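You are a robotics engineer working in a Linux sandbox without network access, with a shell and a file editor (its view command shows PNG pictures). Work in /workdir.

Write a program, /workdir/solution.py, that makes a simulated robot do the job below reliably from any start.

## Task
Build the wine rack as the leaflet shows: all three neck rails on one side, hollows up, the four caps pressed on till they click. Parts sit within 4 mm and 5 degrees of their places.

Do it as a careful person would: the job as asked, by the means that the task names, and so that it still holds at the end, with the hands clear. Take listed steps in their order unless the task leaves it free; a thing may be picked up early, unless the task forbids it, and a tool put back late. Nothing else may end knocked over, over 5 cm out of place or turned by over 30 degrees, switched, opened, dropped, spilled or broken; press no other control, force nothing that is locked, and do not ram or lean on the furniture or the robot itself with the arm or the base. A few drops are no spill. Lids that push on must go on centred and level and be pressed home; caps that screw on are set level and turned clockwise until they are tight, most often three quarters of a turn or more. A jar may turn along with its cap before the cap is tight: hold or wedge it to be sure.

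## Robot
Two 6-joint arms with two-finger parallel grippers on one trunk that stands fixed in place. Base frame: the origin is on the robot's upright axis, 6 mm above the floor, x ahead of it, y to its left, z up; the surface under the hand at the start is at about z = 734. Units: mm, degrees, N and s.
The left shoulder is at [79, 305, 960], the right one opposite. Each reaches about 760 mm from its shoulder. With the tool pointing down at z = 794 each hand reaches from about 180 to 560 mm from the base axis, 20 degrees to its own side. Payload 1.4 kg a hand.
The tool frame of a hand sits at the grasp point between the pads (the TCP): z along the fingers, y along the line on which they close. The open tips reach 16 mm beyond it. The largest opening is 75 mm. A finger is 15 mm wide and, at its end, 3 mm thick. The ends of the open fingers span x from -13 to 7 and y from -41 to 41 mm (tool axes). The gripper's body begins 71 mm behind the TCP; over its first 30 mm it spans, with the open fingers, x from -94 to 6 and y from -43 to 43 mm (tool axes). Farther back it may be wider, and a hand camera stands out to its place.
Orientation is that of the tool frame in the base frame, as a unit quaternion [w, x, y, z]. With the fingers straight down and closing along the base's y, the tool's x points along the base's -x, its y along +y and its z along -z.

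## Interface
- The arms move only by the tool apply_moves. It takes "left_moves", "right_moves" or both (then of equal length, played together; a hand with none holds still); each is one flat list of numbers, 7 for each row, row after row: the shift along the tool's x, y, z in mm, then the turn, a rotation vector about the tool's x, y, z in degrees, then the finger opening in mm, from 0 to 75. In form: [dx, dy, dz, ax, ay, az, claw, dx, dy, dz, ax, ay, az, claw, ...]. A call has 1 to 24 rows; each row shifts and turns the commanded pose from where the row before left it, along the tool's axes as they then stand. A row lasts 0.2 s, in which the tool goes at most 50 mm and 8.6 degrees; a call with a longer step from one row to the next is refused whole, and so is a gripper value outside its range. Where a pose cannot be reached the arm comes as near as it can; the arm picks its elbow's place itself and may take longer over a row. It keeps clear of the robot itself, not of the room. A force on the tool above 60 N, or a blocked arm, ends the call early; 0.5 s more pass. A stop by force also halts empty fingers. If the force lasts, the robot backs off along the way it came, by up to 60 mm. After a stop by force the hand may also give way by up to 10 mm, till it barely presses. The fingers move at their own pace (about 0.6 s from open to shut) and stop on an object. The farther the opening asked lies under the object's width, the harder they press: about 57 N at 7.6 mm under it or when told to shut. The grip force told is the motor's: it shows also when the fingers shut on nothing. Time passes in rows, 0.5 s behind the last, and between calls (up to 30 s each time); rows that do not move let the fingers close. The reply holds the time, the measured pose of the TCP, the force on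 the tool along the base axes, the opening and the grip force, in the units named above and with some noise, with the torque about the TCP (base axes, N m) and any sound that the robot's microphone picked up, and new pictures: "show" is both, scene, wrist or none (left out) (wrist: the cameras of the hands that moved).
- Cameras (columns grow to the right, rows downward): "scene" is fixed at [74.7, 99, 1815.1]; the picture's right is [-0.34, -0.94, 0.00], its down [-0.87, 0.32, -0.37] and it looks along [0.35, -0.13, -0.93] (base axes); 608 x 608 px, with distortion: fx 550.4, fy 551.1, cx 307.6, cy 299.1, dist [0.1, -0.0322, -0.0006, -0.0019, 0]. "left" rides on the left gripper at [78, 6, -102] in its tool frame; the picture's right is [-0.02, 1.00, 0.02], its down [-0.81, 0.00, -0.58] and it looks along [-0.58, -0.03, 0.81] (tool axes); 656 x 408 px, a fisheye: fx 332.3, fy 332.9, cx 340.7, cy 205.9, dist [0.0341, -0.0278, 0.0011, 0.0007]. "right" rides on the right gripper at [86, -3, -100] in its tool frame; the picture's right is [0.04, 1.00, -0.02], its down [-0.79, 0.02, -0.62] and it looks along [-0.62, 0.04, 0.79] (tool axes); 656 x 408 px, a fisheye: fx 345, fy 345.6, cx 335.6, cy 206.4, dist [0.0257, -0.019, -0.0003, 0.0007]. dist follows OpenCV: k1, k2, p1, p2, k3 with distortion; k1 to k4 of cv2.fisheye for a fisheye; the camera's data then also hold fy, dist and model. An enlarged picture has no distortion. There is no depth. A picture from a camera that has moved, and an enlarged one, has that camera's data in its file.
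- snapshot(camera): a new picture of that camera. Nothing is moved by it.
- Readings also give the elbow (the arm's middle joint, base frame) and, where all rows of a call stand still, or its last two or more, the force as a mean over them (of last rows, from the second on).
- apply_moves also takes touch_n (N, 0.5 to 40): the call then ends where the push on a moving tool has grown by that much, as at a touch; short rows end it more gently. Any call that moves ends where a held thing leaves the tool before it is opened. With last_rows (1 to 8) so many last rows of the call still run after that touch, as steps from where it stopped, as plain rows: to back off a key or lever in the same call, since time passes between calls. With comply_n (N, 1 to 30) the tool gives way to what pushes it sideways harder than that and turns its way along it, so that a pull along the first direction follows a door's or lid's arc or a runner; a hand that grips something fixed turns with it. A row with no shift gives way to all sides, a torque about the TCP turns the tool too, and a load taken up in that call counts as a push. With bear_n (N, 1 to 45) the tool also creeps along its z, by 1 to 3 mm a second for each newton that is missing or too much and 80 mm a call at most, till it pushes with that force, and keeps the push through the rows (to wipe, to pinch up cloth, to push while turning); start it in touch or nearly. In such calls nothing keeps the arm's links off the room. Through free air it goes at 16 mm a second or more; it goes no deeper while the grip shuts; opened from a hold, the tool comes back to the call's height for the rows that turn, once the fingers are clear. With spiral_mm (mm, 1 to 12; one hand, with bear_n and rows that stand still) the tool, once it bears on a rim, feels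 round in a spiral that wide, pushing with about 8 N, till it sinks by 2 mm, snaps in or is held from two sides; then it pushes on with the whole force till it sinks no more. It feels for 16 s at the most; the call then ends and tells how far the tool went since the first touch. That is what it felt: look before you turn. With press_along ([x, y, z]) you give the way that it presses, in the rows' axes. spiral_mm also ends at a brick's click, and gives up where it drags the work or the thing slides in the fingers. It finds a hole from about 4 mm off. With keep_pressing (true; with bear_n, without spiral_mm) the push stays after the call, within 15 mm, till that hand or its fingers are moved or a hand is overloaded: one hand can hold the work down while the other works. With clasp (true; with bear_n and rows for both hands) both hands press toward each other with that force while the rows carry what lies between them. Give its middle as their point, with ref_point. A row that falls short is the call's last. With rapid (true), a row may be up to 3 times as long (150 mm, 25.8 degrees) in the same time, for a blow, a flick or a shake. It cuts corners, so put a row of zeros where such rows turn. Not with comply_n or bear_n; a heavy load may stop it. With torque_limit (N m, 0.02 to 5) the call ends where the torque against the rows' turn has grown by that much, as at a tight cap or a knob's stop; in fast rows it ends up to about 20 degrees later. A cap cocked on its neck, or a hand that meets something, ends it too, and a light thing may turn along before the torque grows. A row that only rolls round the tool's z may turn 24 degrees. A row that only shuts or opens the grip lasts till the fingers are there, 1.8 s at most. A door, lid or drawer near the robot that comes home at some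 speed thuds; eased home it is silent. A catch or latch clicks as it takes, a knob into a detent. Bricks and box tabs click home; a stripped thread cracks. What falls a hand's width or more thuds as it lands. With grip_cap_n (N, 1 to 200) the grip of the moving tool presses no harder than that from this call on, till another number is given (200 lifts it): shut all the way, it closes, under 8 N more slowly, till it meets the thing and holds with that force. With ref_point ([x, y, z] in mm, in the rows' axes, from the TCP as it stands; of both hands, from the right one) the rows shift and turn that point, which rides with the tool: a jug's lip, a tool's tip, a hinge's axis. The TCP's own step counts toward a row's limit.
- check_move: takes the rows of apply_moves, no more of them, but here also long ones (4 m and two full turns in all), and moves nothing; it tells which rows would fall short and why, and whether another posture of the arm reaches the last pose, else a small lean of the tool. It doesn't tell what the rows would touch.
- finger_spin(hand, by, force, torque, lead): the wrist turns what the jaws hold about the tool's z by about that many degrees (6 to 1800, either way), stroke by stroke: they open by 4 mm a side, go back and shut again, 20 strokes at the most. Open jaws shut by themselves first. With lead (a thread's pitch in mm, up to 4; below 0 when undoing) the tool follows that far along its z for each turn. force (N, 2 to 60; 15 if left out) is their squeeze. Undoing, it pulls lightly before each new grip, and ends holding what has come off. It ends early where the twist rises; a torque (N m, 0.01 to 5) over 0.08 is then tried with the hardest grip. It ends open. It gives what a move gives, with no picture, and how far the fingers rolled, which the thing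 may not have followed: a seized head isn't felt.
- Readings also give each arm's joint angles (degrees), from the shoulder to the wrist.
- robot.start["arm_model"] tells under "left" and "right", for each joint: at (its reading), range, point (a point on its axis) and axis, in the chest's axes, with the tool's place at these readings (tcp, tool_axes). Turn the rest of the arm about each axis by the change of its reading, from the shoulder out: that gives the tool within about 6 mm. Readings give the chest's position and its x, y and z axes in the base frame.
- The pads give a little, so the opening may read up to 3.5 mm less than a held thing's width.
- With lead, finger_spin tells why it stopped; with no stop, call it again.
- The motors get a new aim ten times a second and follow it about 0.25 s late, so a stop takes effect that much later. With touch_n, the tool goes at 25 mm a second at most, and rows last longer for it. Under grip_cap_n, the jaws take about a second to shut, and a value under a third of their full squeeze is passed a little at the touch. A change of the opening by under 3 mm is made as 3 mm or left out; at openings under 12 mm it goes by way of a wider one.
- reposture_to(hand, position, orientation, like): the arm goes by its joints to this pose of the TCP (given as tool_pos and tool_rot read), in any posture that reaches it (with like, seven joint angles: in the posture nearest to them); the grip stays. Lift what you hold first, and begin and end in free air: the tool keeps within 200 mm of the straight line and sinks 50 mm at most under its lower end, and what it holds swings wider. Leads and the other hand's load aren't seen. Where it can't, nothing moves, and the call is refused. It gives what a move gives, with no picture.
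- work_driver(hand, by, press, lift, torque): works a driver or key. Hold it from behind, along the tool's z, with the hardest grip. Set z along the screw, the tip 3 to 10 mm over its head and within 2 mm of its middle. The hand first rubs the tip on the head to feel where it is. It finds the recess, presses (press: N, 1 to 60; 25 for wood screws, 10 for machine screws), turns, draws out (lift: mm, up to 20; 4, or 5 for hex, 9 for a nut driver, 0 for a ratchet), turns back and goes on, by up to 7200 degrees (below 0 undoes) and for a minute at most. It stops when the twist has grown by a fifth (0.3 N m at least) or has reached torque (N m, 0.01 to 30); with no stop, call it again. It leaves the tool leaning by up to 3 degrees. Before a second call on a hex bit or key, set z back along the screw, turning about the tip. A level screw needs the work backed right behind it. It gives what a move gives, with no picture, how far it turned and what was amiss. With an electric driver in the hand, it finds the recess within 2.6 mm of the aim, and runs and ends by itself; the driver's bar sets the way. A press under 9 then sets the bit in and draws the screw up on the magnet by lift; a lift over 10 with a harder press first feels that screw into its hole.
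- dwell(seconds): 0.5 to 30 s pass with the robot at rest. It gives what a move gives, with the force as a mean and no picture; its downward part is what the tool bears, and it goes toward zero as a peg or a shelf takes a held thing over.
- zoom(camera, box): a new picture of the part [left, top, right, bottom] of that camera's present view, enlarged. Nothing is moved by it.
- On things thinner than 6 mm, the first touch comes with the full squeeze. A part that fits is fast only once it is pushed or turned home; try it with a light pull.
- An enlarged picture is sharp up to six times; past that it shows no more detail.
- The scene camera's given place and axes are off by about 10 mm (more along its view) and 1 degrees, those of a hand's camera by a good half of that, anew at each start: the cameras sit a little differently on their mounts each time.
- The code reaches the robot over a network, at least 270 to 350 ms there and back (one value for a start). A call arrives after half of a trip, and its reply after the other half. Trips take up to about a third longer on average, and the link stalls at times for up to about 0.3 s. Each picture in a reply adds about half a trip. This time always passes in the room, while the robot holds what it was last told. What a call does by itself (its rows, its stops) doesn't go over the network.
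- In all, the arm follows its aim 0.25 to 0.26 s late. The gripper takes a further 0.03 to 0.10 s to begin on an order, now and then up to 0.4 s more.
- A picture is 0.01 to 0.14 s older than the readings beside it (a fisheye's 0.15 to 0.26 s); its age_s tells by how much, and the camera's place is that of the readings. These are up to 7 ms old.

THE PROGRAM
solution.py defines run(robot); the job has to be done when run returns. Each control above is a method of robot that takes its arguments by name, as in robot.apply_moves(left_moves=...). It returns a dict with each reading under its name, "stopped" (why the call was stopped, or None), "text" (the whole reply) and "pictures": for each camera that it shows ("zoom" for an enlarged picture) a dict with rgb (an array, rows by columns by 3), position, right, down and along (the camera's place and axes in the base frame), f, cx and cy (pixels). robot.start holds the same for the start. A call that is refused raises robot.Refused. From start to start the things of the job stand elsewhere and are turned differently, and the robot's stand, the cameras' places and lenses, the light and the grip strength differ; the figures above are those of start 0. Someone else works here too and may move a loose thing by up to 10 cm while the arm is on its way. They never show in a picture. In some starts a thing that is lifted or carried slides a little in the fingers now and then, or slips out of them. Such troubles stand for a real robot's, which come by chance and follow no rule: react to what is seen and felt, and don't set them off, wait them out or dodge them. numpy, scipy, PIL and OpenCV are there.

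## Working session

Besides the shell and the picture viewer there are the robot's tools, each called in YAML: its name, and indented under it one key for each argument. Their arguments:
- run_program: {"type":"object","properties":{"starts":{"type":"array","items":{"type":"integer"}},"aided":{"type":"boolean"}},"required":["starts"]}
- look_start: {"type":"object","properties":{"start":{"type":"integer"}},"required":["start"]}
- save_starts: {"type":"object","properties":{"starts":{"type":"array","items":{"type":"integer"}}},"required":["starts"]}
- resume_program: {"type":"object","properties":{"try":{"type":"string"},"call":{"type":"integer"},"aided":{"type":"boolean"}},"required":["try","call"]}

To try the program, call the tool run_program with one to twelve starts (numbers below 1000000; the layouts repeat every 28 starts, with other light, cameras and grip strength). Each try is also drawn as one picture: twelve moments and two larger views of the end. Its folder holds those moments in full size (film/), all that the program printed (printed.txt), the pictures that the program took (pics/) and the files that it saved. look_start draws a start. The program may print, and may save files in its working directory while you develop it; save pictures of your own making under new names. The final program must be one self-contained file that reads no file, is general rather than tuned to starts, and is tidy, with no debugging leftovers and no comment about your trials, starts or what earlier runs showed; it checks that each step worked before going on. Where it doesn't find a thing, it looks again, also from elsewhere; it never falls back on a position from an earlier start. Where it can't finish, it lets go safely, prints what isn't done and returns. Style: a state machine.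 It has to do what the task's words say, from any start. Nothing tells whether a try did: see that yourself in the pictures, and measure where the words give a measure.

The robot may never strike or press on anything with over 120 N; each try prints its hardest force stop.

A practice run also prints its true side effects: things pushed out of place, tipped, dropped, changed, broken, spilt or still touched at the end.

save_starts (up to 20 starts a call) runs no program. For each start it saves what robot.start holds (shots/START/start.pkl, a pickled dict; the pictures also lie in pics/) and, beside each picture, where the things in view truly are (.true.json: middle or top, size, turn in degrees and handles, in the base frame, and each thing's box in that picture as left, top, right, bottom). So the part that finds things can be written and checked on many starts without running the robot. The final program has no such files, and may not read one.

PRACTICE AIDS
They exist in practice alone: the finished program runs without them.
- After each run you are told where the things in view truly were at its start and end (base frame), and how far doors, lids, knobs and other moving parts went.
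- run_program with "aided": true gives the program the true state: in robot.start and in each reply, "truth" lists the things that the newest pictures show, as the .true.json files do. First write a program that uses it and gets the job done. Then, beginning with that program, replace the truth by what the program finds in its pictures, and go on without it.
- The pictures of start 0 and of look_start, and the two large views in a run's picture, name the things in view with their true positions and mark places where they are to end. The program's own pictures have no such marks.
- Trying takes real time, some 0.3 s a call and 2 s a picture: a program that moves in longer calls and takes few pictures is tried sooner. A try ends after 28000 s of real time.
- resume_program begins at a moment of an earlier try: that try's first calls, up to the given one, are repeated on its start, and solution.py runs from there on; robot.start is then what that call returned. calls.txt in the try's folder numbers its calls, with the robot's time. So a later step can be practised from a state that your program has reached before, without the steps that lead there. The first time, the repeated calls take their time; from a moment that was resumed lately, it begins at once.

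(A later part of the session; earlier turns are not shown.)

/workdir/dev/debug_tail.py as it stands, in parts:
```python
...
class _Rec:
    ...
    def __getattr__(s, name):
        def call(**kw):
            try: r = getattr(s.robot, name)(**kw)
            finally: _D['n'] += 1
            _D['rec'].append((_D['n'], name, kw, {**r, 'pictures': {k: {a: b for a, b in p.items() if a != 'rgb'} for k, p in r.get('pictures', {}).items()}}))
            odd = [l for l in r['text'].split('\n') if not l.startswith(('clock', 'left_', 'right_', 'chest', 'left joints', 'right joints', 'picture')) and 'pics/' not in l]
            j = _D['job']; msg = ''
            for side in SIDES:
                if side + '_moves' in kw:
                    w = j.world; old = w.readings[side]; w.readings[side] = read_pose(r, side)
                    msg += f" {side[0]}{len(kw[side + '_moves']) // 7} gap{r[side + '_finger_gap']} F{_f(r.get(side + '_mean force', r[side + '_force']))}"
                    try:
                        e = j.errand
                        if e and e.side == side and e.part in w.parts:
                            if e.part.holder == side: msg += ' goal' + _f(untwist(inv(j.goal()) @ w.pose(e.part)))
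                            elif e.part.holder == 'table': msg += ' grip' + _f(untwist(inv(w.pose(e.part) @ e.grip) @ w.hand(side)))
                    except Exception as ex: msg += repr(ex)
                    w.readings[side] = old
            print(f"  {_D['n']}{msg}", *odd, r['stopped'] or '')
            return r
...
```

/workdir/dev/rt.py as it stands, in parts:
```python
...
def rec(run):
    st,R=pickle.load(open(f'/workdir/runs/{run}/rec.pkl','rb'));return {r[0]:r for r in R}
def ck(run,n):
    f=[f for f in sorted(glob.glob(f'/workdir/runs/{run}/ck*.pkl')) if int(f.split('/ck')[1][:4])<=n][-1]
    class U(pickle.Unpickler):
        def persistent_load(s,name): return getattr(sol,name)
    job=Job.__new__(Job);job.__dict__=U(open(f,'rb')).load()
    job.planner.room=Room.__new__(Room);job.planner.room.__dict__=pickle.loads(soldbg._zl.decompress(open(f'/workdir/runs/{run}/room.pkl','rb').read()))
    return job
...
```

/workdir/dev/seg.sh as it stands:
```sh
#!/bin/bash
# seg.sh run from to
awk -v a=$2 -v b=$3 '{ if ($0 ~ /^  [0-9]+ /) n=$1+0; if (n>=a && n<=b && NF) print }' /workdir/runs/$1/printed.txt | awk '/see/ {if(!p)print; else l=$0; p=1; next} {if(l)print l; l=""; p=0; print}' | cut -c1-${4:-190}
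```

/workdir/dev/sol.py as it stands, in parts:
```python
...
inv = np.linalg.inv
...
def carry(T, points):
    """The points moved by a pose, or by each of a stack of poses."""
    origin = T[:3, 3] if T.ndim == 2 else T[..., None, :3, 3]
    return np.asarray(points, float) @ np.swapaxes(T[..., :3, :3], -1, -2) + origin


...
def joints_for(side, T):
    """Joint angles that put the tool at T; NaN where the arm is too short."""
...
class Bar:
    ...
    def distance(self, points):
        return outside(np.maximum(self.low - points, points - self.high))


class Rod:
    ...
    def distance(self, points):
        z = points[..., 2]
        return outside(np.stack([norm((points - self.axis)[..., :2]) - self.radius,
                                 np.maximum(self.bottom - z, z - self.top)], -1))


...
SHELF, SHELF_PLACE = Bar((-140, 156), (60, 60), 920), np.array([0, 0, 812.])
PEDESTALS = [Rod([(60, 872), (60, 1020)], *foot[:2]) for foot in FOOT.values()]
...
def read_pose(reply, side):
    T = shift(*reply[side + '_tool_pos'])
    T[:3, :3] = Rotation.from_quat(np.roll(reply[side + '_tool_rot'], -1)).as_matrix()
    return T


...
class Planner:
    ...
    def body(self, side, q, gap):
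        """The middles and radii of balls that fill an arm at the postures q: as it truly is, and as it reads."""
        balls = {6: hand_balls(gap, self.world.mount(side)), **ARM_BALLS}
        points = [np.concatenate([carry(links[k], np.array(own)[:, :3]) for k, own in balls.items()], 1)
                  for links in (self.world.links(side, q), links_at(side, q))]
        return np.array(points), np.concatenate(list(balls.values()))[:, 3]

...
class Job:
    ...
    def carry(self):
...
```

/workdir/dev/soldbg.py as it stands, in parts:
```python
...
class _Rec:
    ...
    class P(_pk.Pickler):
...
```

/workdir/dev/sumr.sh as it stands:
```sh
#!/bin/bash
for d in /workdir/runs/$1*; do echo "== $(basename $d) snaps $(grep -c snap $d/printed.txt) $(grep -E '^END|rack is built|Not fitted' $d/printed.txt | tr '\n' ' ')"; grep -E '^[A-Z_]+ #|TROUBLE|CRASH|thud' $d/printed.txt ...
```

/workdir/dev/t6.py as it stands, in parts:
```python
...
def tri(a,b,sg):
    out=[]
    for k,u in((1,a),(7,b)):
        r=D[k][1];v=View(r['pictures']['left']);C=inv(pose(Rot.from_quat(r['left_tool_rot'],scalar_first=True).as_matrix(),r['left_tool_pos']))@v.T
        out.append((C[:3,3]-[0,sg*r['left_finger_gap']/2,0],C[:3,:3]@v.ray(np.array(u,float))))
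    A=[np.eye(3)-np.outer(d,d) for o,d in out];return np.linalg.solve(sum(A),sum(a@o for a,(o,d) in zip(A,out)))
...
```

```bash
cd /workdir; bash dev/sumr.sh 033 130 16
```

```text
== 033_start200 snaps 4 The rack is built. END t2669 cpu167 
== 033_start201 snaps 0 Not fitted: 1 x bottle rail, 2 x side tie, 4 x cap END t2244 cpu206 
INSERT #387 done 7 t1167 
TROUBLE the bottle rail does not go on ['insert']
INSERT #400 done 7 t1223 
TROUBLE something holds up the left hand ['insert', 'steer', 'check_free']
INSERT #415 done 7 t1302 
TROUBLE the bottle rail does not go on ['insert']
CARRY #627 done 13 t2000 
TROUBLE stopped in row 8 (left hand): the held thing left the tool; the commanded pose is now the measured one ['carry', 'travel',
CHOOSE #631 done 13 t2010 
SEARCH #631 done 13 t2010 
TROUBLE a part is not to be seen ['search']
CHOOSE #660 done 13 t2122 
SEARCH #660 done 13 t2122 
TROUBLE a part is not to be seen ['search']
== 033_start206 snaps 4 The rack is built. END t2606 cpu183 
== 033_start207 snaps 4 The rack is built. END t2676 cpu166 
CHOOSE #300 done 7 t951 
SEARCH #300 done 7 t951 
== 033_start208 snaps 4 The rack is built. END t2604 cpu155 
== 033_start209 snaps 4 The rack is built. END t2776 cpu190 
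CHOOSE #71 done 0 t394 
SEARCH #71 done 0 t394 
CHOOSE #80 done 0 t435 
SEARCH #80 done 0 t435 
CHOOSE #642 done 15 t2099 
SEARCH #642 done 15 t2099 
== 033_start210 snaps 0 Not fitted: 3 x neck rail, 3 x bottle rail, 4 x lower upright, 4 x upper upright, 2 x side tie, 4 x cap END t844 cpu172 
GRASP #138 done 0 t607 
TROUBLE a pose was out of reach ['grasp', 'straddle', 'steer', 'move', 'send']
GRASP #147 done 0 t626 
TROUBLE a pose was out of reach ['grasp', 'straddle', 'steer', 'move', 'send']
GRASP #156 done 0 t647 
TROUBLE a pose was out of reach ['grasp', 'straddle', 'steer', 'move', 'send']
GRASP #165 done 0 t668 
TROUBLE a pose was out of reach ['grasp', 'straddle', 'steer', 'move', 'send']
GRASP #175 done 0 t689 
TROUBLE a pose was out of reach ['grasp', 'straddle', 'steer', 'move', 'send']
GRASP #184 done 0 t708 
TROUBLE a pose was out of reach ['grasp', 'straddle', 'steer', 'move', 'send']
GRASP #193 done 0 t728 
TROUBLE a pose was out of reach ['grasp', 'straddle', 'steer', 'move', 'send']
GRASP #202 done 0 t748 
TROUBLE a pose was out of reach ['grasp', 'straddle', 'steer', 'move', 'send']
== 033_start211 snaps 4 The rack is built. END t2594 cpu148 
== 033_start212 snaps 4 The rack is built. END t2594 cpu156 
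CHOOSE #97 done 0 t472 
SEARCH #97 done 0 t472 
== 033_start213 snaps 4 The rack is built. END t2534 cpu156 
```

```bash
cd /workdir; grep -E '^(REACH|SLIDE|PLAN)' runs/033_start210/printed.txt | cut -c1-170 | head -12; bash dev/seg.sh 033_start210 136 147 330
```

```text
PLAN #38 done 0 t302 
SLIDE_BASE #38 done 0 t315 
REACH #66 done 0 t389 left cap cost 2 tilt 35 lean 0 at [-6.8 0.0 19.0] from [646.5 108.0 742.3] to spot [316.9 -188.1 742.3]
REACH #92 done 0 t464 left cap cost 1 tilt 15 lean 0 at [-4.0 1.5 19.5] from [570.3 133.4 742.7] to spot [285.4 -130.3 742.7]
REACH #114 done 0 t524 left cap cost 1 tilt 10 lean 0 at [-3.6 0.0 19.3] from [575.7 248.4 742.6] to spot [301.9 6.6 742.6]
REACH #135 done 0 t593 left cap cost 17 tilt -29 lean 16 at [4.5 -1.1 21.8] from [173.1 359.0 742.5] to spot [490.3 430.3 742.5]
REACH #145 done 0 t620 left cap cost 20 tilt -27 lean 24 at [6.4 -3.3 23.9] from [173.4 358.9 742.3] to spot [497.5 440.7 742.3]
REACH #154 done 0 t641 left cap cost 20 tilt -27 lean 24 at [6.4 -3.3 23.9] from [173.5 358.7 742.3] to spot [464.7 402.9 742.3]
REACH #163 done 0 t662 left cap cost 24 tilt -28 lean 20 at [5.4 -2.1 22.9] from [173.5 358.8 742.2] to spot [363.5 430.8 742.2]
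REACH #173 done 0 t683 left cap cost 27 tilt -28 lean 20 at [5.4 -2.1 22.9] from [173.6 358.7 742.2] to spot [512.6 388.9 742.2]
REACH #182 done 0 t702 left cap cost 21 tilt -28 lean 20 at [5.4 -2.1 22.9] from [173.5 358.6 742.2] to spot [509.3 413.2 742.2]
REACH #191 done 0 t722 left cap cost 21 tilt -27 lean 24 at [6.4 -3.3 23.9] from [173.6 358.8 742.2] to spot [355.5 431.7 742.2]
  136 l23 gap41.4 F[4.4 -1.5 -1.9] grip[37.6 -138.3 -115.9 -2.5 -19.2 34.8] 
  137 l23 gap41.4 F[-0.1 -0.7 1.9] grip[0.3 6.4 -50.4 0.4 0.0 -0.3] 
  138 l2 gap41.4 F[0.1 -0.3 1.7] grip[0.3 6.4 -50.4 0.4 0.0 -0.3] 
    see base(402,0.96)[1.6 1.3 -1.1 0.4 -0.1 0.1] cap(78,0.89)[-1.7 -0.3 -0.4 -0.1 0.3 0.1] low: s0.9897
GRASP #138 done 0 t607 
  139 l4 gap41.4 F[0.1 -0.7 1.7] grip[0.2 5.1 -35.8 0.0 0.1 0.2] 
  140 l2 gap41.4 F[0.1 -0.7 1.6] grip[0.2 5.2 -35.8 0.0 0.1 0.1] 
    see base(408,0.97)[-0.1 0.5 -0.2 0.1 -0.0 -0.1] cap(85,0.86)[-0.3 0.1 0.0 -0.0 0.1 -0.0] low: s0.9897
  141 l3 gap41.4 F[-0.2 -0.5 1.9] grip[0.1 4.1 -29.7 0.1 0.0 0.1] 
  142 l4 gap41.4 F[-1.0 0.1 2.1] grip[-0.4 2.7 -18.0 -0.2 -0.1 0.0] 
  143 l4 gap41.4 F[-0.8 0.4 1.7] grip[-0.5 2.7 -18.0 -0.2 -0.1 0.0] left hand out of reach, approached as far as the arm can: row 1 (row 1: the arm would meet the robot's body; short by 7.0 mm and 0.0 degrees) 
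TROUBLE a pose was out of reach ['grasp', 'straddle', 'steer', 'move', 'send']
Trouble: a pose was out of reach.
RECOVER #143 done 0 t613 
  144 l3 gap41.4 F[-0.7 -0.1 1.3] grip[-0.5 2.7 -18.0 -0.2 -0.1 0.0] 
  145 r3 gap28.3 F[-0.3 0.8 -0.5] 
CHOOSE #145 done 0 t614 
REACH #145 done 0 t620 left cap cost 20 tilt -27 lean 24 at [6.4 -3.3 23.9] from [173.4 358.9 742.3] to spot [497.5 440.7 742.3]
  146 l9 gap41.4 F[0.1 0.5 -1.8] grip[-0.0 9.7 -48.8 0.3 -0.3 0.1] 
  147 l2 gap41.4 F[-0.4 0.6 -1.4] grip[-0.1 9.8 -48.7 0.3 -0.2 0.1] 
    see base(309,0.92)[-0.4 0.2 -0.3 0.0 -0.0 -0.1] cap(79,0.98)[0.5 -0.6 -0.2 0.0 0.0 -0.2] low: n5(86,0.47) s0.9897
GRASP #147 done 0 t626 
```

```bash
cd /workdir; bash dev/seg.sh 033_start201 612 633 210; bash dev/seg.sh 033_start201 372 425 150
```

```text
  612 l6 gap22.8 F[5.2 -1.6 4.6] goal[-1.9 0.9 0.6 0.5 -0.2 0.3] head pan, tilt: [12.5, 64.5] 
RELEASE #612 done 12 t1954 
  613 l2 gap22.8 F[4.6 -1.4 3.9] goal[-1.9 0.9 0.6 0.5 -0.2 0.3] head pan, tilt: [12.5, 64.5] 
    see base(1112,0.91)[1.1 -1.3 -0.2 -0.1 0.0 0.2] neck rail(331,0.98)[0.1 -0.0 0.0 0.1 0.0 -0.0] low: s1.0535
  614 l3 gap22.8 F[-5.1 0.2 -3.6] goal[-1.7 0.9 1.2 0.3 0.1 0.2] head pan, tilt: [12.5, 64.5] 
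  615 l4 gap38.9 F[-3.5 0.0 -1.4] goal[-1.8 1.8 2.3 0.3 0.1 0.2] head pan, tilt: [12.5, 64.5] 
WITHDRAW #615 done 13 t1975 
  616 l6 gap38.9 F[-2.7 0.6 -2.4] head pan, tilt: [12.5, 64.5] 
  617 l2 gap38.9 F[-2.3 0.4 -1.7] head pan, tilt: [12.5, 64.5] 
    see base(1665,0.94)[-0.8 1.0 -0.1 0.0 -0.0 -0.3] neck rail(392,0.95)[1.6 -1.0 -0.2 -0.1 0.1 -0.3] low: s1.0535
CHOOSE #617 done 13 t1979 
REACH #617 done 13 t1979 left bottle rail cost 3 tilt 20 lean 0 at [-5.0 0.0 22.5] from [486.8 534.2 749.3] to seat [251.8 57.9 987.4]
  618 l21 gap38.9 F[-2.1 -0.2 -0.8] grip[26.9 -135.7 -240.5 16.0 -2.5 45.7] head pan, tilt: [12.5, 64.5] 
  619 l21 gap38.9 F[0.6 0.3 1.4] grip[-1.9 -3.9 -50.6 0.0 -0.2 0.5] head pan, tilt: [12.5, 64.5] 
  620 l2 gap38.9 F[0.2 -0.2 1.8] grip[-1.8 -3.9 -50.6 0.0 -0.2 0.5] head pan, tilt: [12.5, 64.5] 
    see base(0,0.80)[-0.0 -0.4 0.0 0.0 0.0 0.1] bottle rail(529,0.82)[0.2 0.2 -0.2 -0.0 0.0 0.5] low: s1.0535
GRASP #620 done 13 t1989 
  621 l3 gap38.9 F[-0.7 -0.6 0.0] grip[0.5 0.6 -48.9 -0.1 0.4 0.1] head pan, tilt: [12.5, 64.5] 
  622 l4 gap38.9 F[-4.3 -2.5 0.6] grip[-0.3 0.8 -37.3 -0.1 0.1 -0.1] head pan, tilt: [12.5, 64.5] 
  623 l6 gap38.9 F[-5.1 -2.7 0.9] grip[-1.9 1.1 -4.5 -0.1 0.1 -0.2] head pan, tilt: [12.5, 64.5] 
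  624 l3 gap38.9 F[-0.9 -0.5 1.3] grip[-0.9 -0.5 -0.1 -0.0 -0.0 -0.0] head pan, tilt: [12.5, 64.5] 
  625 l4 gap22.4 F[4.2 2.3 0.5] grip[0.0 -0.4 0.9 0.0 -0.2 -0.1] head pan, tilt: [12.5, 64.5] 
  626 l4 gap22.4 F[0.1 0.3 -2.8] goal[-416.1 328.9 -228.3 -0.0 -0.0 110.8] head pan, tilt: [12.5, 64.5] 
  627 l2 gap22.4 F[0.1 0.2 -2.5] goal[-416.1 328.9 -228.3 -0.0 -0.0 110.8] head pan, tilt: [12.5, 64.5] 
    see base(0,0.80)[-0.1 -0.2 -0.1 -0.0 -0.0 0.0] bottle rail(359,0.99)[-0.0 -0.0 0.1 -0.1 0.1 -0.2] low: s1.0535
CARRY #627 done 13 t2000 
  628 l19 gap0.0 F[1.6 1.1 -0.1] goal[-366.4 329.1 -151.0 -0.3 0.1 104.4] head pan, tilt: [12.5, 64.5] stopped in row 8 (left hand): the held thing left the tool; the commanded pose is now the measured one stop
TROUBLE stopped in row 8 (left hand): the held thing left the tool; the commanded pose is now the measured one ['carry', 'travel', 'follow', 'send']
Trouble: stopped in row 8 (left hand): the held thing left the tool; the commanded pose is now the measured one.
RECOVER #628 done 13 t2006 
  629 l3 gap0.0 F[1.8 0.8 0.0] goal[-366.5 329.1 -151.0 -0.3 0.1 104.4] head pan, tilt: [12.5, 64.5] 
  630 r3 gap28.7 F[-0.8 -0.1 0.5] head pan, tilt: [12.5, 64.5] 
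  631 l4 gap38.9 F[-0.5 0.1 -0.9] goal[-366.4 329.0 -150.8 -0.3 0.1 104.4] head pan, tilt: [12.5, 64.5] 
CHOOSE #631 done 13 t2010 
SEARCH #631 done 13 t2010 
  632 l13 gap38.9 F[7.4 2.3 -0.1] head pan, tilt: [12.5, 64.5] 
  633 l13 gap38.9 F[2.3 1.3 -0.7] head pan, tilt: [12.5, 64.5] 
  372 l4 gap39.6 F[-4.0 1.6 -1.0] goal[-0.4 0.9 2.3 -0.1 -0.3 -0.1] head pan, tilt: [12.5, 64.5] 
WITHDRAW #372 done 7 t1126 
  373 l6 gap39.6 F[0.5 -0.2 -2.2] head pan, tilt: [12.5, 64.5] 
  374 l2 gap39.6 F[0.6 -0.7 -1.4] head pan, tilt: [12.5, 64.5] 
    see base(1761,0.91)[0.5 -0.1 0.3 0.1 -0.0 0.0] neck rail(576,0.83)[-0.6 0.2 0.1 -0.2 -0.1 0.0] low: s1.0540
CHOOSE #374 done 7 t1129 
REACH #374 done 7 t1130 left bottle rail cost 1 tilt 5 lean 0 at [-4.4 0.0 23.7] from [423.8 389.4 749.3] to seat [252.2 58.4 877.8]
  375 l18 gap39.6 F[-6.7 1.4 -2.0] grip[127.4 -80.3 -161.6 18.2 -11.5 86.2] head pan, tilt: [12.5, 64.5] 
  376 l18 gap39.6 F[1.1 0.4 0.8] grip[-0.3 -1.1 -50.8 0.1 -0.2 0.2] head pan, tilt: [12.5, 64.5] 
  377 l2 gap39.6 F[0.8 0.1 1.0] grip[-0.3 -1.1 -50.8 0.1 -0.2 0.2] head pan, tilt: [12.5, 64.5] 
    see base(0,0.80)[0.5 -0.1 -0.6 -0.0 -0.1 0.0] bottle rail(604,0.98)[0.6 0.2 -0.2 -0.0 -0.1 0.1] low: s1.0539
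GRASP #377 done 7 t1138 
  378 l4 gap39.6 F[0.2 -0.6 1.6] grip[0.6 0.2 -37.7 -0.0 0.0 -0.1] head pan, tilt: [12.5, 64.5] 
  379 l6 gap39.6 F[-0.3 -0.6 1.7] grip[0.6 -0.7 -4.9 0.0 -0.1 -0.3] head pan, tilt: [12.5, 64.5] 
  380 l3 gap39.6 F[-3.1 -1.5 1.2] grip[0.4 0.2 1.3 -0.5 0.2 0.1] head pan, tilt: [12.5, 64.5] 
  381 l3 gap39.6 F[3.3 0.1 -1.8] grip[-0.5 -0.1 0.9 -0.1 0.1 0.0] head pan, tilt: [12.5, 64.5] 
  382 l4 gap22.4 F[-0.3 -0.4 -0.2] grip[-0.7 -0.2 0.6 0.2 -0.1 -0.2] head pan, tilt: [12.5, 64.5] 
  383 l4 gap22.4 F[0.6 0.1 -2.9] goal[-287.5 236.9 -118.3 -0.1 0.0 158.7] head pan, tilt: [12.5, 64.5] 
  384 l2 gap22.4 F[0.3 -0.1 -2.2] goal[-287.5 236.9 -118.3 -0.1 0.0 158.7] head pan, tilt: [12.5, 64.5] 
    see base(0,0.80)[0.2 -0.2 0.2 0.1 -0.0 0.0] bottle rail(373,0.81)[1.3 -0.2 0.2 -0.4 0.0 -0.1] low: s1.0539
CARRY #384 done 7 t1151 
  385 l24 gap22.4 F[5.0 -2.1 2.4] goal[-40.0 201.0 114.3 -5.6 -25.0 112.3] head pan, tilt: [12.5, 64.5] 
  386 l23 gap22.4 F[1.1 -1.4 0.9] goal[2.5 1.2 73.8 -0.2 -0.1 0.3] head pan, tilt: [12.5, 64.5] 
  387 l2 gap22.4 F[1.1 -1.1 0.2] goal[2.5 1.2 73.8 -0.2 -0.1 0.3] head pan, tilt: [12.5, 64.5] 
    see base(1320,0.93)[-0.5 0.2 0.2 -0.0 0.0 -0.1] bottle rail(384,0.75)[-0.5 0.0 -1.9 -0.1 0.0 -0.0] low: s1.0539
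    see base(1290,0.93)[-0.5 0.2 0.2 0.0 0.0 -0.1] bottle rail(391,0.83)[-3.6 1.0 -0.0 0.9 1.6 -0.3] low: s1.0539
INSERT #387 done 7 t1167 
  388 l3 gap22.4 F[0.4 -1.3 -1.2] goal[-1.9 0.6 67.1 0.0 0.3 -0.2] head pan, tilt: [12.5, 64.5] 
  389 l3 gap22.4 F[-0.7 0.5 0.9] goal[-0.3 0.2 65.4 0.1 0.1 -0.3] head pan, tilt: [12.5, 64.5] 
  390 l2 gap22.4 F[-0.3 0.3 0.6] goal[-0.3 0.2 65.4 0.1 0.1 -0.3] head pan, tilt: [12.5, 64.5] 
    see base(1297,0.95)[-0.0 0.7 -0.1 0.0 0.0 0.2] bottle rail(391,0.61)[0.4 -0.0 -0.1 0.1 -0.6 0.2] low: s1.0539
    see base(1275,0.94)[-0.0 0.7 -0.2 0.1 0.1 0.2] bottle rail(378,0.78)[-3.1 1.3 2.2 1.9 1.6 -0.2] low: s1.0539
  391 l4 gap22.4 F[-1.3 1.6 -0.7] goal[-1.5 0.9 63.4 0.3 0.4 -0.1] head pan, tilt: [12.5, 64.5] 
  392 l3 gap22.4 F[-0.7 0.0 -0.8] goal[-1.4 0.9 63.0 0.1 -0.0 0.1] head pan, tilt: [12.5, 64.5] 
  393 l5 gap22.4 F[1.8 -1.0 12.8] goal[-2.3 -0.6 58.3 0.2 0.0 -0.1] head pan, tilt: [12.5, 64.5] 
  394 l4 gap22.4 F[-3.4 3.7 -2.1] goal[-1.7 2.6 59.4 0.2 0.2 -0.1] head pan, tilt: [12.5, 64.5] 
TROUBLE the bottle rail does not go on ['insert']
Trouble: the bottle rail does not go on.
RECOVER #394 done 7 t1200 
  395 l3 gap22.4 F[-2.7 3.4 -2.7] goal[-0.7 3.8 60.6 0.1 0.3 -0.1] head pan, tilt: [12.5, 64.5] 
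  396 r3 gap28.7 F[0.7 1.0 -2.1] head pan, tilt: [12.5, 64.5] 
  397 l5 gap22.4 F[-2.4 2.7 -2.2] goal[0.6 4.9 72.7 0.3 0.3 -0.1] head pan, tilt: [12.5, 64.5] 
  398 l2 gap22.4 F[-2.0 2.3 -1.7] goal[0.6 4.9 72.7 0.3 0.3 -0.1] head pan, tilt: [12.5, 64.5] 
    see base(1306,0.93)[-0.0 -0.9 0.3 -0.1 -0.0 -0.0] bottle rail(376,0.71)[0.3 -0.1 -0.3 -0.2 0.3 -0.1] low: s1.0539
    see base(1297,0.93)[0.0 -0.9 0.4 -0.1 -0.0 -0.0] bottle rail(380,0.77)[-1.9 1.1 1.0 0.8 2.5 -0.2] low: s1.0539
CARRY #398 done 7 t1214 
  399 l6 gap22.4 F[3.1 -3.5 5.7] goal[-5.0 2.8 74.9 0.5 1.6 0.0] head pan, tilt: [12.5, 64.5] 
  400 l2 gap22.4 F[2.5 -3.0 5.3] goal[-5.0 2.8 74.9 0.5 1.6 0.0] head pan, tilt: [12.5, 64.5] 
    see base(1296,0.92)[-0.3 1.4 -0.2 0.1 0.0 0.2] bottle rail(385,0.56)[-0.8 -0.1 0.3 -0.5 0.4 -0.1] low: s1.0539
    see base(1268,0.93)[-0.4 1.2 -0.4 0.1 0.0 0.1] bottle rail(404,0.86)[-3.7 0.9 1.9 0.2 2.2 -0.5] low: s1.0539
INSERT #400 done 7 t1223 
  401 l5 gap22.4 F[2.3 -1.9 5.6] goal[-4.1 1.5 68.0 0.3 1.2 -0.5] head pan, tilt: [12.5, 64.5] 
  402 l3 gap22.4 F[-1.8 2.9 2.0] goal[0.0 0.4 68.0 0.0 0.0 -0.0] head pan, tilt: [12.5, 64.5] 
  403 l3 gap22.4 F[3.0 -1.7 12.8] goal[0.9 0.1 66.7 0.4 -0.6 -0.1] head pan, tilt: [12.5, 64.5] 
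  404 l3 gap22.4 F[1.7 0.6 15.2] goal[1.7 -0.2 66.5 0.4 -0.7 -0.1] head pan, tilt: [12.5, 64.5] 
  405 l3 gap22.4 F[-0.5 2.1 18.1] goal[2.7 1.3 66.0 0.1 -0.8 0.2] head pan, tilt: [12.5, 64.5] 
  406 l3 gap22.4 F[1.2 0.4 22.1] goal[2.1 0.6 65.8 0.2 -0.8 0.1] head pan, tilt: [12.5, 64.5] 
  407 l3 gap22.4 F[0.6 3.2 21.8] goal[4.6 0.6 65.7 0.2 -0.8 -0.1] head pan, tilt: [12.5, 64.5] 
  408 l2 gap22.4 F[1.0 2.0 21.7] goal[4.7 0.6 65.7 0.2 -0.8 -0.1] head pan, tilt: [12.5, 64.5] 
    see base(1159,0.95)[1.1 1.8 -1.7 0.2 -0.2 -0.4] bottle rail(399,0.28)[-1.0 -0.0 -0.5 -0.4 2.2 -0.1] low: b4(399,0.28) s1.0541
    see base(1024,0.96)[1.0 1.6 -1.9 0.2 -0.2 -0.4] bottle rail(383,0.89)[-6.3 0.1 2.7 -1.0 9.8 -1.7] low: s1.0540
  409 l7 gap22.4 F[0.1 2.4 22.6] goal[2.2 2.3 63.8 0.5 -1.1 -0.1] head pan, tilt: [12.5, 64.5] 
TROUBLE something holds up the left hand ['insert', 'steer', 'check_free']
Trouble: something holds up the left hand.
RECOVER #409 done 7 t1273 
  410 l6 gap22.4 F[-0.3 1.1 2.2] goal[8.0 4.5 67.7 0.4 -2.0 -0.6] head pan, tilt: [12.5, 64.5] 
  411 r3 gap28.7 F[1.3 0.1 -1.8] head pan, tilt: [12.5, 64.5] 
  412 l4 gap22.4 F[-1.5 2.0 -2.3] goal[4.9 2.7 69.4 0.1 -1.2 -0.6] head pan, tilt: [12.5, 64.5] 
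  413 l2 gap22.4 F[-1.3 1.9 -1.8] goal[5.0 2.6 69.4 0.1 -1.2 -0.6] head pan, tilt: [12.5, 64.5] 
    see base(817,0.93)[-1.6 -2.1 0.9 -0.1 0.2 -0.2] bottle rail(378,0.15)[0.2 0.0 -0.4 0.1 -1.0 0.1] low: b4(378,0.15) s1.0537
    see base(824,0.93)[-1.3 -1.9 1.2 -0.2 0.2 -0.1] bottle rail(362,0.29)[8.1 -2.1 -0.7 -4.4 4.2 0.4] low: b4(362,0.29) s1.0539
CARRY #413 done 7 t1293 
  414 l7 gap22.4 F[1.8 -1.9 -0.4] goal[1.3 1.2 73.0 -0.4 0.2 -0.1] head pan, tilt: [12.5, 64.5] 
  415 l2 gap22.4 F[0.8 -1.2 -1.2] goal[1.4 1.1 73.0 -0.5 0.2 -0.1] head pan, tilt: [12.5, 64.5] 
    see base(1005,0.93)[0.2 -0.7 0.3 -0.0 0.1 0.2] bottle rail(379,0.47)[-0.2 -0.0 -1.3 0.4 -0.2 0.0] low: b4(379,0.47) s1.0539
    see base(1007,0.92)[0.3 -0.7 0.4 -0.0 0.1 0.2] bottle rail(379,0.52)[-0.2 -0.1 -1.7 0.9 -0.3 -0.1] low: s1.0539
INSERT #415 done 7 t1302 
  416 l3 gap22.4 F[1.5 -1.6 1.2] goal[-2.1 0.5 69.0 0.3 0.3 0.0] head pan, tilt: [12.5, 64.5] 
  417 l3 gap22.4 F[-0.1 -0.7 1.1] goal[0.2 -0.5 65.4 -0.1 -0.0 0.0] head pan, tilt: [12.5, 64.5] 
  418 l2 gap22.4 F[-0.2 -0.5 0.6] goal[0.2 -0.4 65.4 -0.1 -0.0 0.0] head pan, tilt: [12.5, 64.5] 
    see base(1000,0.93)[0.2 -0.1 -0.1 0.0 0.0 0.1] bottle rail(367,0.94)[-0.1 0.1 1.4 -0.6 -0.5 0.0] low: s1.0539
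  419 l3 gap22.4 F[0.8 -0.2 -0.3] goal[-2.2 -0.0 61.9 -0.1 0.0 -0.0] head pan, tilt: [12.5, 64.5] 
  420 l3 gap22.4 F[0.5 -0.2 -2.4] goal[-2.6 0.3 63.0 -0.1 0.0 -0.0] head pan, tilt: [12.5, 64.5] 
  421 l5 gap22.4 F[1.8 -1.4 12.8] goal[-0.8 0.9 59.3 0.6 -1.0 -0.0] head pan, tilt: [12.5, 64.5] 
  422 l4 gap22.4 F[-2.3 3.2 -2.5] goal[0.6 1.4 61.6 0.3 -0.8 -0.1] head pan, tilt: [12.5, 64.5] 
TROUBLE the bottle rail does not go on ['insert']
Trouble: the bottle rail does not go on.
RECOVER #422 done 7 t1319 
  423 l3 gap22.4 F[-2.3 2.5 -2.9] goal[1.4 2.0 62.7 0.1 -0.6 -0.0] head pan, tilt: [12.5, 64.5] 
  424 r3 gap28.7 F[0.2 1.8 -2.6] head pan, tilt: [12.5, 64.5] 
  425 l5 gap22.4 F[-1.0 0.9 -2.7] goal[1.2 2.5 72.3 0.1 -0.5 0.1] head pan, tilt: [12.5, 64.5] 
```

View /workdir/runs/033_start201/film.png

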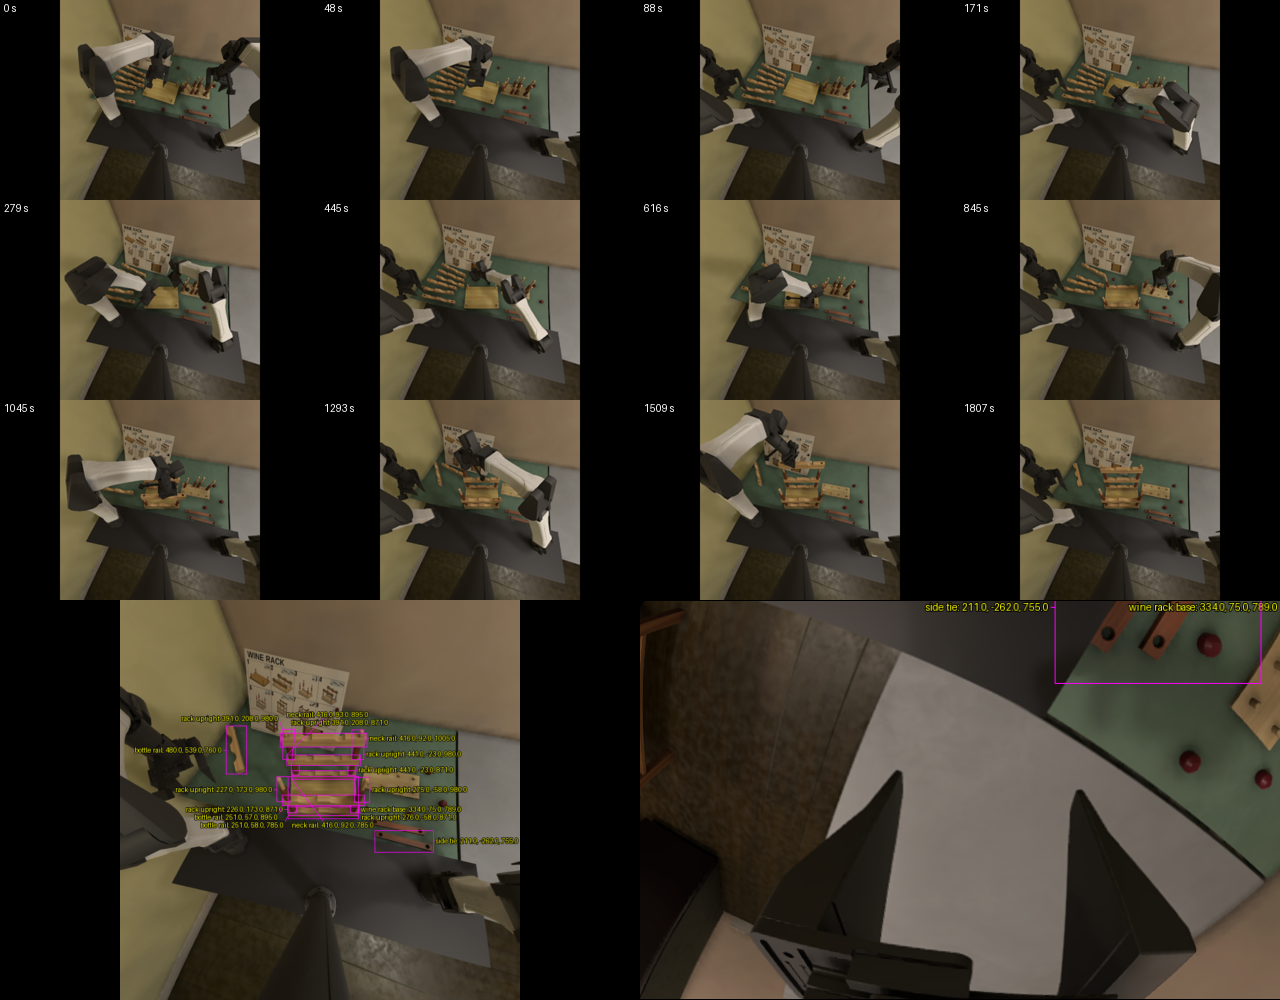

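```bash
cd /workdir; sed -i "s/'picture')) and/'picture', 'head pan')) and/" dev/debug_tail.py
cat src/10_geometry.py | sed -n 60,150p; cat src/20_shapes.py
```

```text
def heading(T):
    return np.degrees(np.arctan2(T[..., 1, 0], T[..., 0, 0]))


def scaled(T, scale):
    return shift(*(scale - 1) * T[:3, 3]) @ T


def adjoint(T):
    """Maps a small motion in the frame T (mm, degrees) to a screw of the base frame."""
    R, A = T[:3, :3], np.zeros((6, 6))
    A[:3, :3], A[3:, 3:] = R, R * RAD
    A[:3, 3:] = np.cross(T[:3, 3], R.T).T * RAD
    return A


def grid(*axes):
    """All combinations of the given values, as one flat array for each axis."""
    return [a.ravel() for a in np.meshgrid(*axes, indexing='ij')]


def in_batches(function, items, size):
    """Applies a function to an array bit by bit, which saves memory."""
    return np.concatenate([[]] + [function(items[i:i + size]) for i in range(0, len(items), size)])


# ---------------------------------------------------------------- arm kinematics

SIDES, OTHER = {'left': 1, 'right': -1}, {'left': 'right', 'right': 'left'}
FOOT = {side: np.array([60., 300 * sign, 960]) for side, sign in SIDES.items()}
SHOULDER, UPPER_ARM, FOREARM, CRANK, WRIST = 20., 264., 252.24, 13.76, 74.
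TOOL = np.array([44., 0, 166.3])
JOINT_LOW = np.array([-148., -88, 27, -88, -88, -118])
JOINT_HIGH = np.array([148., 118, 175, 88, 88, 118])
LINK_WEIGHTS = np.array([13.7, 9.8, 4.9, 9.8])
JOINT_TRAVEL = np.array([7, 7, 6, 4, 3, 2])     # about how many mm a degree of each joint moves the hand


def joints_for(side, T):
    """Joint angles that put the tool at T; NaN where the arm is too short."""
    wrist = T[..., :3, 3] - T[..., :3, :3] @ TOOL - FOOT[side]
    azimuth = np.degrees(np.arctan2(wrist[..., 1], wrist[..., 0]))
    L = turn('z', -azimuth) @ T
    pitch = np.arctan2(L[..., 0, 2], L[..., 2, 2]) % (2 * np.pi)
    c, s = np.cos(pitch), np.sin(pitch)
    sway = np.arcsin(np.clip(L[..., 1, 2], -1, 1))
    roll = np.arctan2(s * L[..., 2, 1] - c * L[..., 0, 1], c * L[..., 0, 0] - s * L[..., 2, 0])
    r, z = norm(wrist[..., :2]) - SHOULDER - WRIST * s, wrist[..., 2] - WRIST * c
    cosine = (r * r + z * z - UPPER_ARM ** 2 - FOREARM ** 2) / (2 * UPPER_ARM * FOREARM)
    bend = np.arccos(np.where(np.abs(cosine) <= 1, cosine, np.nan))
    lift = np.arctan2(r, z) - np.arctan2(FOREARM * np.sin(bend), UPPER_ARM + FOREARM * np.cos(bend))
    elbow = bend + CRANK * RAD
    return np.degrees(np.stack([azimuth * RAD, lift, elbow, pitch - lift - elbow, -sway, roll], -1))


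def links_at(side, q):
    """The frames of the six joints and of the tool for the joint angles q."""
    q = np.moveaxis(q, -1, 0)
    steps = [shift(*FOOT[side]) @ turn('z', q[0]), shift(SHOULDER) @ turn('y', q[1]),
             shift(z=UPPER_ARM) @ turn('y', q[2] - CRANK), shift(z=FOREARM) @ turn('y', q[3] + CRANK),
             shift(z=WRIST) @ turn('x', q[4]), turn('z', q[5]), shift(*TOOL)]
    return list(itertools.accumulate(steps, np.matmul))


def joint_screws(links):
    """The screw by which a degree of each joint moves the hand, one to a column."""
    axes = [T[..., :3, i] * RAD for T, i in zip(links, (2, 1, 1, 1, 0, 2))]
    return np.stack([np.concatenate([np.cross(T[..., :3, 3], axis), axis], -1) for T, axis in zip(links, axes)], -1)


def weight_torques(links):
    """What the arm's own weight puts on joints 2 to 5, in N m."""
    points = [T[..., :3, 3] for T in links[1:5]]
    axes = [T[..., :3, i] for T, i in zip(links[1:], (1, 1, 1, 0))]
    masses = np.array([(points[0] + points[1]) / 2, (points[1] + points[2]) / 2,
                       points[3], points[3] + 60 * links[5][..., :3, 2]])
    moments = [np.tensordot(LINK_WEIGHTS[j:], masses[j:] - point, 1) for j, point in enumerate(points)]
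    return np.stack([np.cross(moment, axis)[..., 2] / 1000 for moment, axis in zip(moments, axes)], -1)


def joint_room(q):
    """Degrees left to the nearest joint limit; negative if out of reach."""
    return np.nan_to_num(np.minimum(q - JOINT_LOW, JOINT_HIGH - q).min(-1), nan=-90)


def tool_pose(x, y, z, yaw=0., tilt=0.):
    """Fingers down, the camera looking toward yaw, then the tips swung that way by tilt."""
    return shift(x, y, z) @ turn('z', yaw) @ turn('y', 180 - tilt)
# ---------------------------------------------------------------- shapes
# An edge is sampled in short pieces: [middle, direction times length, normal, normal].
# The normals are those of the two faces that meet there, times the faces' widths.

def straight_edge(a, b, normal_1, normal_2, step=6):
    a, b = np.asarray(a, float), np.asarray(b, float)
    n = max(1, round(norm(b - a) / step))
    return [[a + (i + .5) / n * (b - a), (b - a) / n, normal_1, normal_2] for i in range(n)]


def round_edge(centre, radius, normal_1, normal_2, n=18):
    """A level circle; its normals are given as (outward, upward)."""
    spokes = turn('z', np.arange(n) * 360 / n)[:, :3, 0]
    return [[centre + radius * u, np.cross(Z, u) * 2 * np.pi * radius / n,
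             normal_1[0] * u + normal_1[1] * Z, normal_2[0] * u + normal_2[1] * Z] for u in spokes]


def outside(excess):
    """Signed distance to a box, from a point's excess over it along each axis."""
    return norm(np.maximum(excess, 0)) + np.minimum(excess.max(-1), 0)


class Bar:
    """A flat-bottomed solid along x whose top follows the heights zs."""

    def __init__(self, xs, zs, width):
        self.xs, self.zs = np.array(xs, float), np.array(zs, float)
        self.low = np.array([xs[0], -width / 2, 0])
        self.high = np.array([xs[-1], width / 2, max(zs)])
        corners = np.c_[np.r_[xs[0], xs, xs[-1]], np.zeros(len(xs) + 2), np.r_[0, zs, 0]]
        sides = np.roll(corners, -1, 0) - corners
        normals, half = np.cross(sides, Y), width / 2 * Y
        self.edges = []
        for i, (corner, side, normal) in enumerate(zip(corners, sides, normals)):
            for out in (half, -half):
                self.edges += straight_edge(corner + out, corner + side + out,
                                            unit(normal) * width, unit(out) * min(zs))
            if unit(normal) @ unit(normals[i - 1]) < .85:
                self.edges += straight_edge(corner - half, corner + half, unit(normal) * min(zs),
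                                            unit(normals[i - 1]) * min(zs), 4 + width / 100)

    def hides(self, points, rays, reach):
        a, b = (self.low - points) / rays, (self.high - points) / rays
        enter = np.maximum(np.minimum(a, b).max(1), 1)
        leave = np.minimum(np.maximum(a, b).min(1), reach)
        hit = (enter < leave) & ((points[:, 2] < self.high[2] - 1.5) | (rays[:, 2] < 0))    # the holes' rims show
        inner = points[hit, None] + rays[hit, None] * np.linspace(enter[hit], leave[hit], 9).T[..., None]
        hit[hit] = (inner[..., 2] < np.interp(inner[..., 0], self.xs, self.zs)).any(1)
        return hit

    def distance(self, points):
        return outside(np.maximum(self.low - points, points - self.high))


class Rod:
    """An upright round solid with a profile of (radius, height) that narrows at the top.

    A small crease says that its circles show only where they bound it.
    """

    def __init__(self, profile, x=0, y=0, crease=1., facets=24):
        self.axis, profile = np.array([x, y, 0.]), np.array(profile, float)
        self.radius, self.bottom, self.top = profile[:, 0].max(), profile[0, 1], profile[-1, 1]
        self.foot, self.shoulder = profile[profile[:, 0] == self.radius, 1]
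        sides = np.diff(profile, axis=0)
        normals = np.vstack([[0, -20], np.c_[sides[:, 1], -sides[:, 0]], [0, profile[-1, 0]]])
        self.edges = []
        for (radius, z), below, above in zip(profile, normals, normals[1:]):
            self.edges += round_edge(self.axis + z * Z, radius, crease * below, crease * above)
        for a, b, normal in zip(profile, profile[1:], unit(normals[1:]) / 100):
            for angle in np.arange(facets) * 360 / facets:
                here, before, after = (np.array([turn('z', angle + k * 180 / facets)[:3, 0], Z])
                                       for k in (0, -1, 1))
                self.edges += straight_edge(self.axis + a @ here, self.axis + b @ here,
                                            normal @ before, normal @ after, 5)

    def hides(self, points, rays, reach):
        points = points - self.axis
        a, b = (self.foot - points[:, 2]) / rays[:, 2], (self.shoulder - points[:, 2]) / rays[:, 2]
        enter, leave = np.maximum(np.minimum(a, b), .7), np.minimum(np.maximum(a, b), reach)
        nearest = np.clip(-(points * rays)[:, :2].sum(1) / (rays ** 2)[:, :2].sum(1), enter, leave)
        return (enter < leave) & (norm((points + rays * nearest[:, None])[:, :2]) < .98 * self.radius)

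    def distance(self, points):
        z = points[..., 2]
        return outside(np.stack([norm((points - self.axis)[..., :2]) - self.radius,
                                 np.maximum(self.bottom - z, z - self.top)], -1))


class Shape:
    """A part at its nominal size; the origin is the middle of its underside."""

    def __init__(self, size, solids, holes=()):
        self.size, self.solids = np.array(size, float), solids
        self.box = np.transpose(grid((-.5, .5), (-.5, .5), (0, 1))) * size
        rims = [round_edge(np.array([x, 0, size[2] - 1.2]), 6.25, (-1, 2.5), (-1, 2.5)) for x in holes]
        self.edges = np.concatenate([solid.edges for solid in solids] + rims)


PEG_X, PEG_Y, PEG_RADIUS, PEG_LENGTH = 112., 80., 6., 58.
BOARD, RAIL, SLEEVE, TIE, CAP = 18., 34., 70., 12., 22.
CORNERS = [(i * PEG_X, j * PEG_Y) for i in (-1, 1) for j in (-1, 1)]


def peg(foot, x=0, y=0):
    top = foot + PEG_LENGTH
    return Rod([(PEG_RADIUS, foot), (PEG_RADIUS, top - 1.8), (PEG_RADIUS - 1.8, top)], x, y)


def rail(radius, depth):
    """A rail with two round hollows of this radius and depth."""
    x = radius * np.sin(np.linspace(-1, 1, 11) * np.arccos(1 - depth / radius))
    z = RAIL - depth + radius - np.sqrt(radius ** 2 - x ** 2)
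    bar = Bar(np.r_[-130, x - 50, x + 50, 130], np.r_[RAIL, z, z, RAIL], 22)
    return Shape((260, 22, RAIL), [bar], (-PEG_X, PEG_X))


RAILS, UPRIGHTS = ('neck rail', 'bottle rail'), ('lower upright', 'upper upright')
BARS, ROUND = (*RAILS, 'side tie'), (*UPRIGHTS, 'cap')
KIT = {'base': 1, **dict.fromkeys(RAILS, 3), **dict.fromkeys(UPRIGHTS, 4), 'side tie': 2, 'cap': 4}
SHAPES = {
    'base': Shape((270, 194, BOARD + PEG_LENGTH), [Bar((-134.5, 134.5), (17.5, 17.5), 193)]
                  + [peg(BOARD, x, y) for x, y in CORNERS]),
    'neck rail': rail(17, 10),
    'bottle rail': rail(40, 16),
    **dict.fromkeys(UPRIGHTS, Shape((22, 22, SLEEVE + PEG_LENGTH),
                                    [Rod([(10.9, 0), (10.9, SLEEVE - 1), (9.9, SLEEVE)]), peg(SLEEVE)])),
    'side tie': Shape((194, 22, TIE), [Bar((-97, 97), (TIE, TIE), 22)], (-PEG_Y, PEG_Y)),
    'cap': Shape((26, 26, CAP), [Rod([(10.6, 0), (12.75, 4), (12.75, 15), (6, CAP)], crease=.001)]),
}


@dataclass(eq=False)
class Seat:
    """A place in the rack: its pose in the base's frame, and how far the pegs stand above that."""
    kind: str
    anchor: np.ndarray
    depth: float
    part: object = None


def leaflet():
    """The steps of the leaflet in their order, each a list of seats."""
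    steps, stub = [], PEG_LENGTH - RAIL
    for tier, z in enumerate(BOARD + (RAIL + SLEEVE) * np.arange(3)):
        if tier:
            steps.append([Seat(UPRIGHTS[tier - 1], shift(x, y, z - SLEEVE), stub) for x, y in CORNERS])
        steps.append([Seat(kind, shift(0, y, z), PEG_LENGTH) for kind, y in zip(RAILS, (-PEG_Y, PEG_Y))])
    steps.append([Seat('side tie', shift(x, 0, z + RAIL) @ turn('z', 90), stub) for x in (-PEG_X, PEG_X)])
    return steps + [[Seat('cap', shift(x, y, z + RAIL + TIE), stub - TIE) for x, y in CORNERS]]


# The shelf and the pedestals that the arms stand on.
SHELF, SHELF_PLACE = Bar((-140, 156), (60, 60), 920), np.array([0, 0, 812.])
PEDESTALS = [Rod([(60, 872), (60, 1020)], *foot[:2]) for foot in FOOT.values()]

# Balls that fill the upper arm, the forearm and the wrist: x, y, z and radius in the frame of each link.
ARM_BALLS = {1: [(0, 0, z, 42) for z in (0, 53, 106, 159, 212)],
             2: [(0, 0, 0, 50), (-25, 0, 55, 48), (-18, 0, 110, 40), (-10, 0, 160, 38), (0, 0, 210, 40)],
             3: [(0, 0, 0, 46), (0, 0, 40, 38), (-62, 0, 50, 38), (-62, 0, 78, 38)]}

# Cross-sections of a finger in the tool frame: z, front x, rear x, thickness.
FINGER = np.array([[16, 6, -5, 3], [-13.8, 6, -32, 8], [-36, 6, -60, 17], [-50, 6, -97, 23], [-90, 6, -97, 26]])


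def finger_corners(sign, gap):
    """For each cross-section: inner front, inner rear, outer rear and outer front corner."""
    return np.array([[(x, sign * (gap / 2 + y), z) for x, y in ((front, 0), (rear, 0), (rear, thick), (front, thick))]
                     for z, front, rear, thick in FINGER])


def finger_edges(gap):
    """The edges that bound the fingers as their own camera sees them."""
    lines = np.array([[(5.6, 2.39, 16), (5.72, 7.67, -13.8)], [(5.72, 7.67, -13.8), (5.9, 19.35, -42)],
                      [(-2.9, -.71, 16), (-55.2, 2.47, -42)]]) + gap / 2 * Y
    return np.concatenate([straight_edge(a, b, X, -X, 3)[1:-1] for a, b in np.r_[lines, lines * (1, -1, 1)]])
```

```bash
cd /workdir/dev; cat > t62.py <<'EOF'
from rt import *
run='033_start210';R=rec(run);j=ck(run,145);P=j.planner;w=j.world
for n in R:
    t=R[n][3]['text']
    if 'out of reach' in t:
        r=R[n][3];T=read_pose(r,'left');q=joints_for('left',T)
        (pts,rd),rad=P.body('left',q[None],r['left_finger_gap'])
        d=SHELF.distance(rd[0]-SHELF_PLACE)-rad;i=d.argmin()
        e=np.min([p.distance(rd[0]) for p in PEDESTALS],0)-rad+1e3*(rad>40);k=e.argmin()
        print(n,t[t.index('short by'):][:18],q.round(0),'shelf',d[i].round(1),carry(inv(T),rd[0,i]).round(0),rd[0,i].round(0),'ped',e[k].round(1),carry(inv(T),rd[0,k]).round(0))
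EOF
python t62.py; grep -h "would meet" ../runs/0{24,25,28,30,31,32}*/printed.txt | cut -c1-20,150-260 | head
```

```text
143 short by 7.0 mm an [ 26.  34. 129.  48.  -7. -18.] shelf 13.5 [  2.  27. -26.] [175. 388. 806.] ped 33.3 [  98.    9. -112.]
152 short by 5.0 mm an [ 22.  38. 128.  49. -10. -26.] shelf 14.4 [  2.  27. -26.] [175. 377. 802.] ped 39.8 [  98.    9. -112.]
161 short by 6.0 mm an [ 22.  38. 128.  50. -10. -26.] shelf 14.4 [  2.  27. -26.] [176. 378. 804.] ped 42.4 [  98.    9. -112.]
171 short by 7.0 mm an [ 24.  36. 129.  48.  -8. -22.] shelf 14.1 [  2.  27. -26.] [175. 382. 805.] ped 36.7 [  98.    9. -112.]
180 short by 3.0 mm an [ 24.  36. 128.  49.  -8. -22.] shelf 14.2 [  2.  27. -26.] [175. 383. 805.] ped 37.2 [  98.    9. -112.]
189 short by 4.0 mm an [ 24.  36. 128.  49.  -8. -22.] shelf 14.2 [  2.  27. -26.] [175. 383. 805.] ped 37.5 [  98.    9. -112.]
198 short by 4.0 mm an [ 22.  38. 128.  49. -10. -26.] shelf 14.5 [  2.  27. -26.] [175. 377. 803.] ped 41.1 [  98.    9. -112.]
207 short by 3.0 mm an [ 24.  36. 128.  49.  -8. -22.] shelf 14.1 [  2.  27. -26.] [175. 382. 805.] ped 37.2 [  98.    9. -112.]
216 short by 7.0 mm an [ 24.  36. 128.  49.  -8. -22.] shelf 14.6 [  2.  27. -26.] [176. 382. 804.] ped 37.6 [  98.    9. -112.]
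226 short by 5.0 mm an [ 22.  38. 128.  50. -10. -26.] shelf 14.8 [  2.  27. -26.] [175. 378. 803.] ped 42.4 [  98.    9. -112.]
235 short by 4.0 mm an [ 24.  36. 128.  49.  -8. -22.] shelf 13.8 [  2.  27. -26.] [175. 383. 806.] ped 37.8 [  98.    9. -112.]
245 short by 6.0 mm an [ 22.  38. 128.  49. -10. -26.] shelf 14.7 [  2.  27. -26.] [175. 378. 804.] ped 41.7 [  98.    9. -112.]
```

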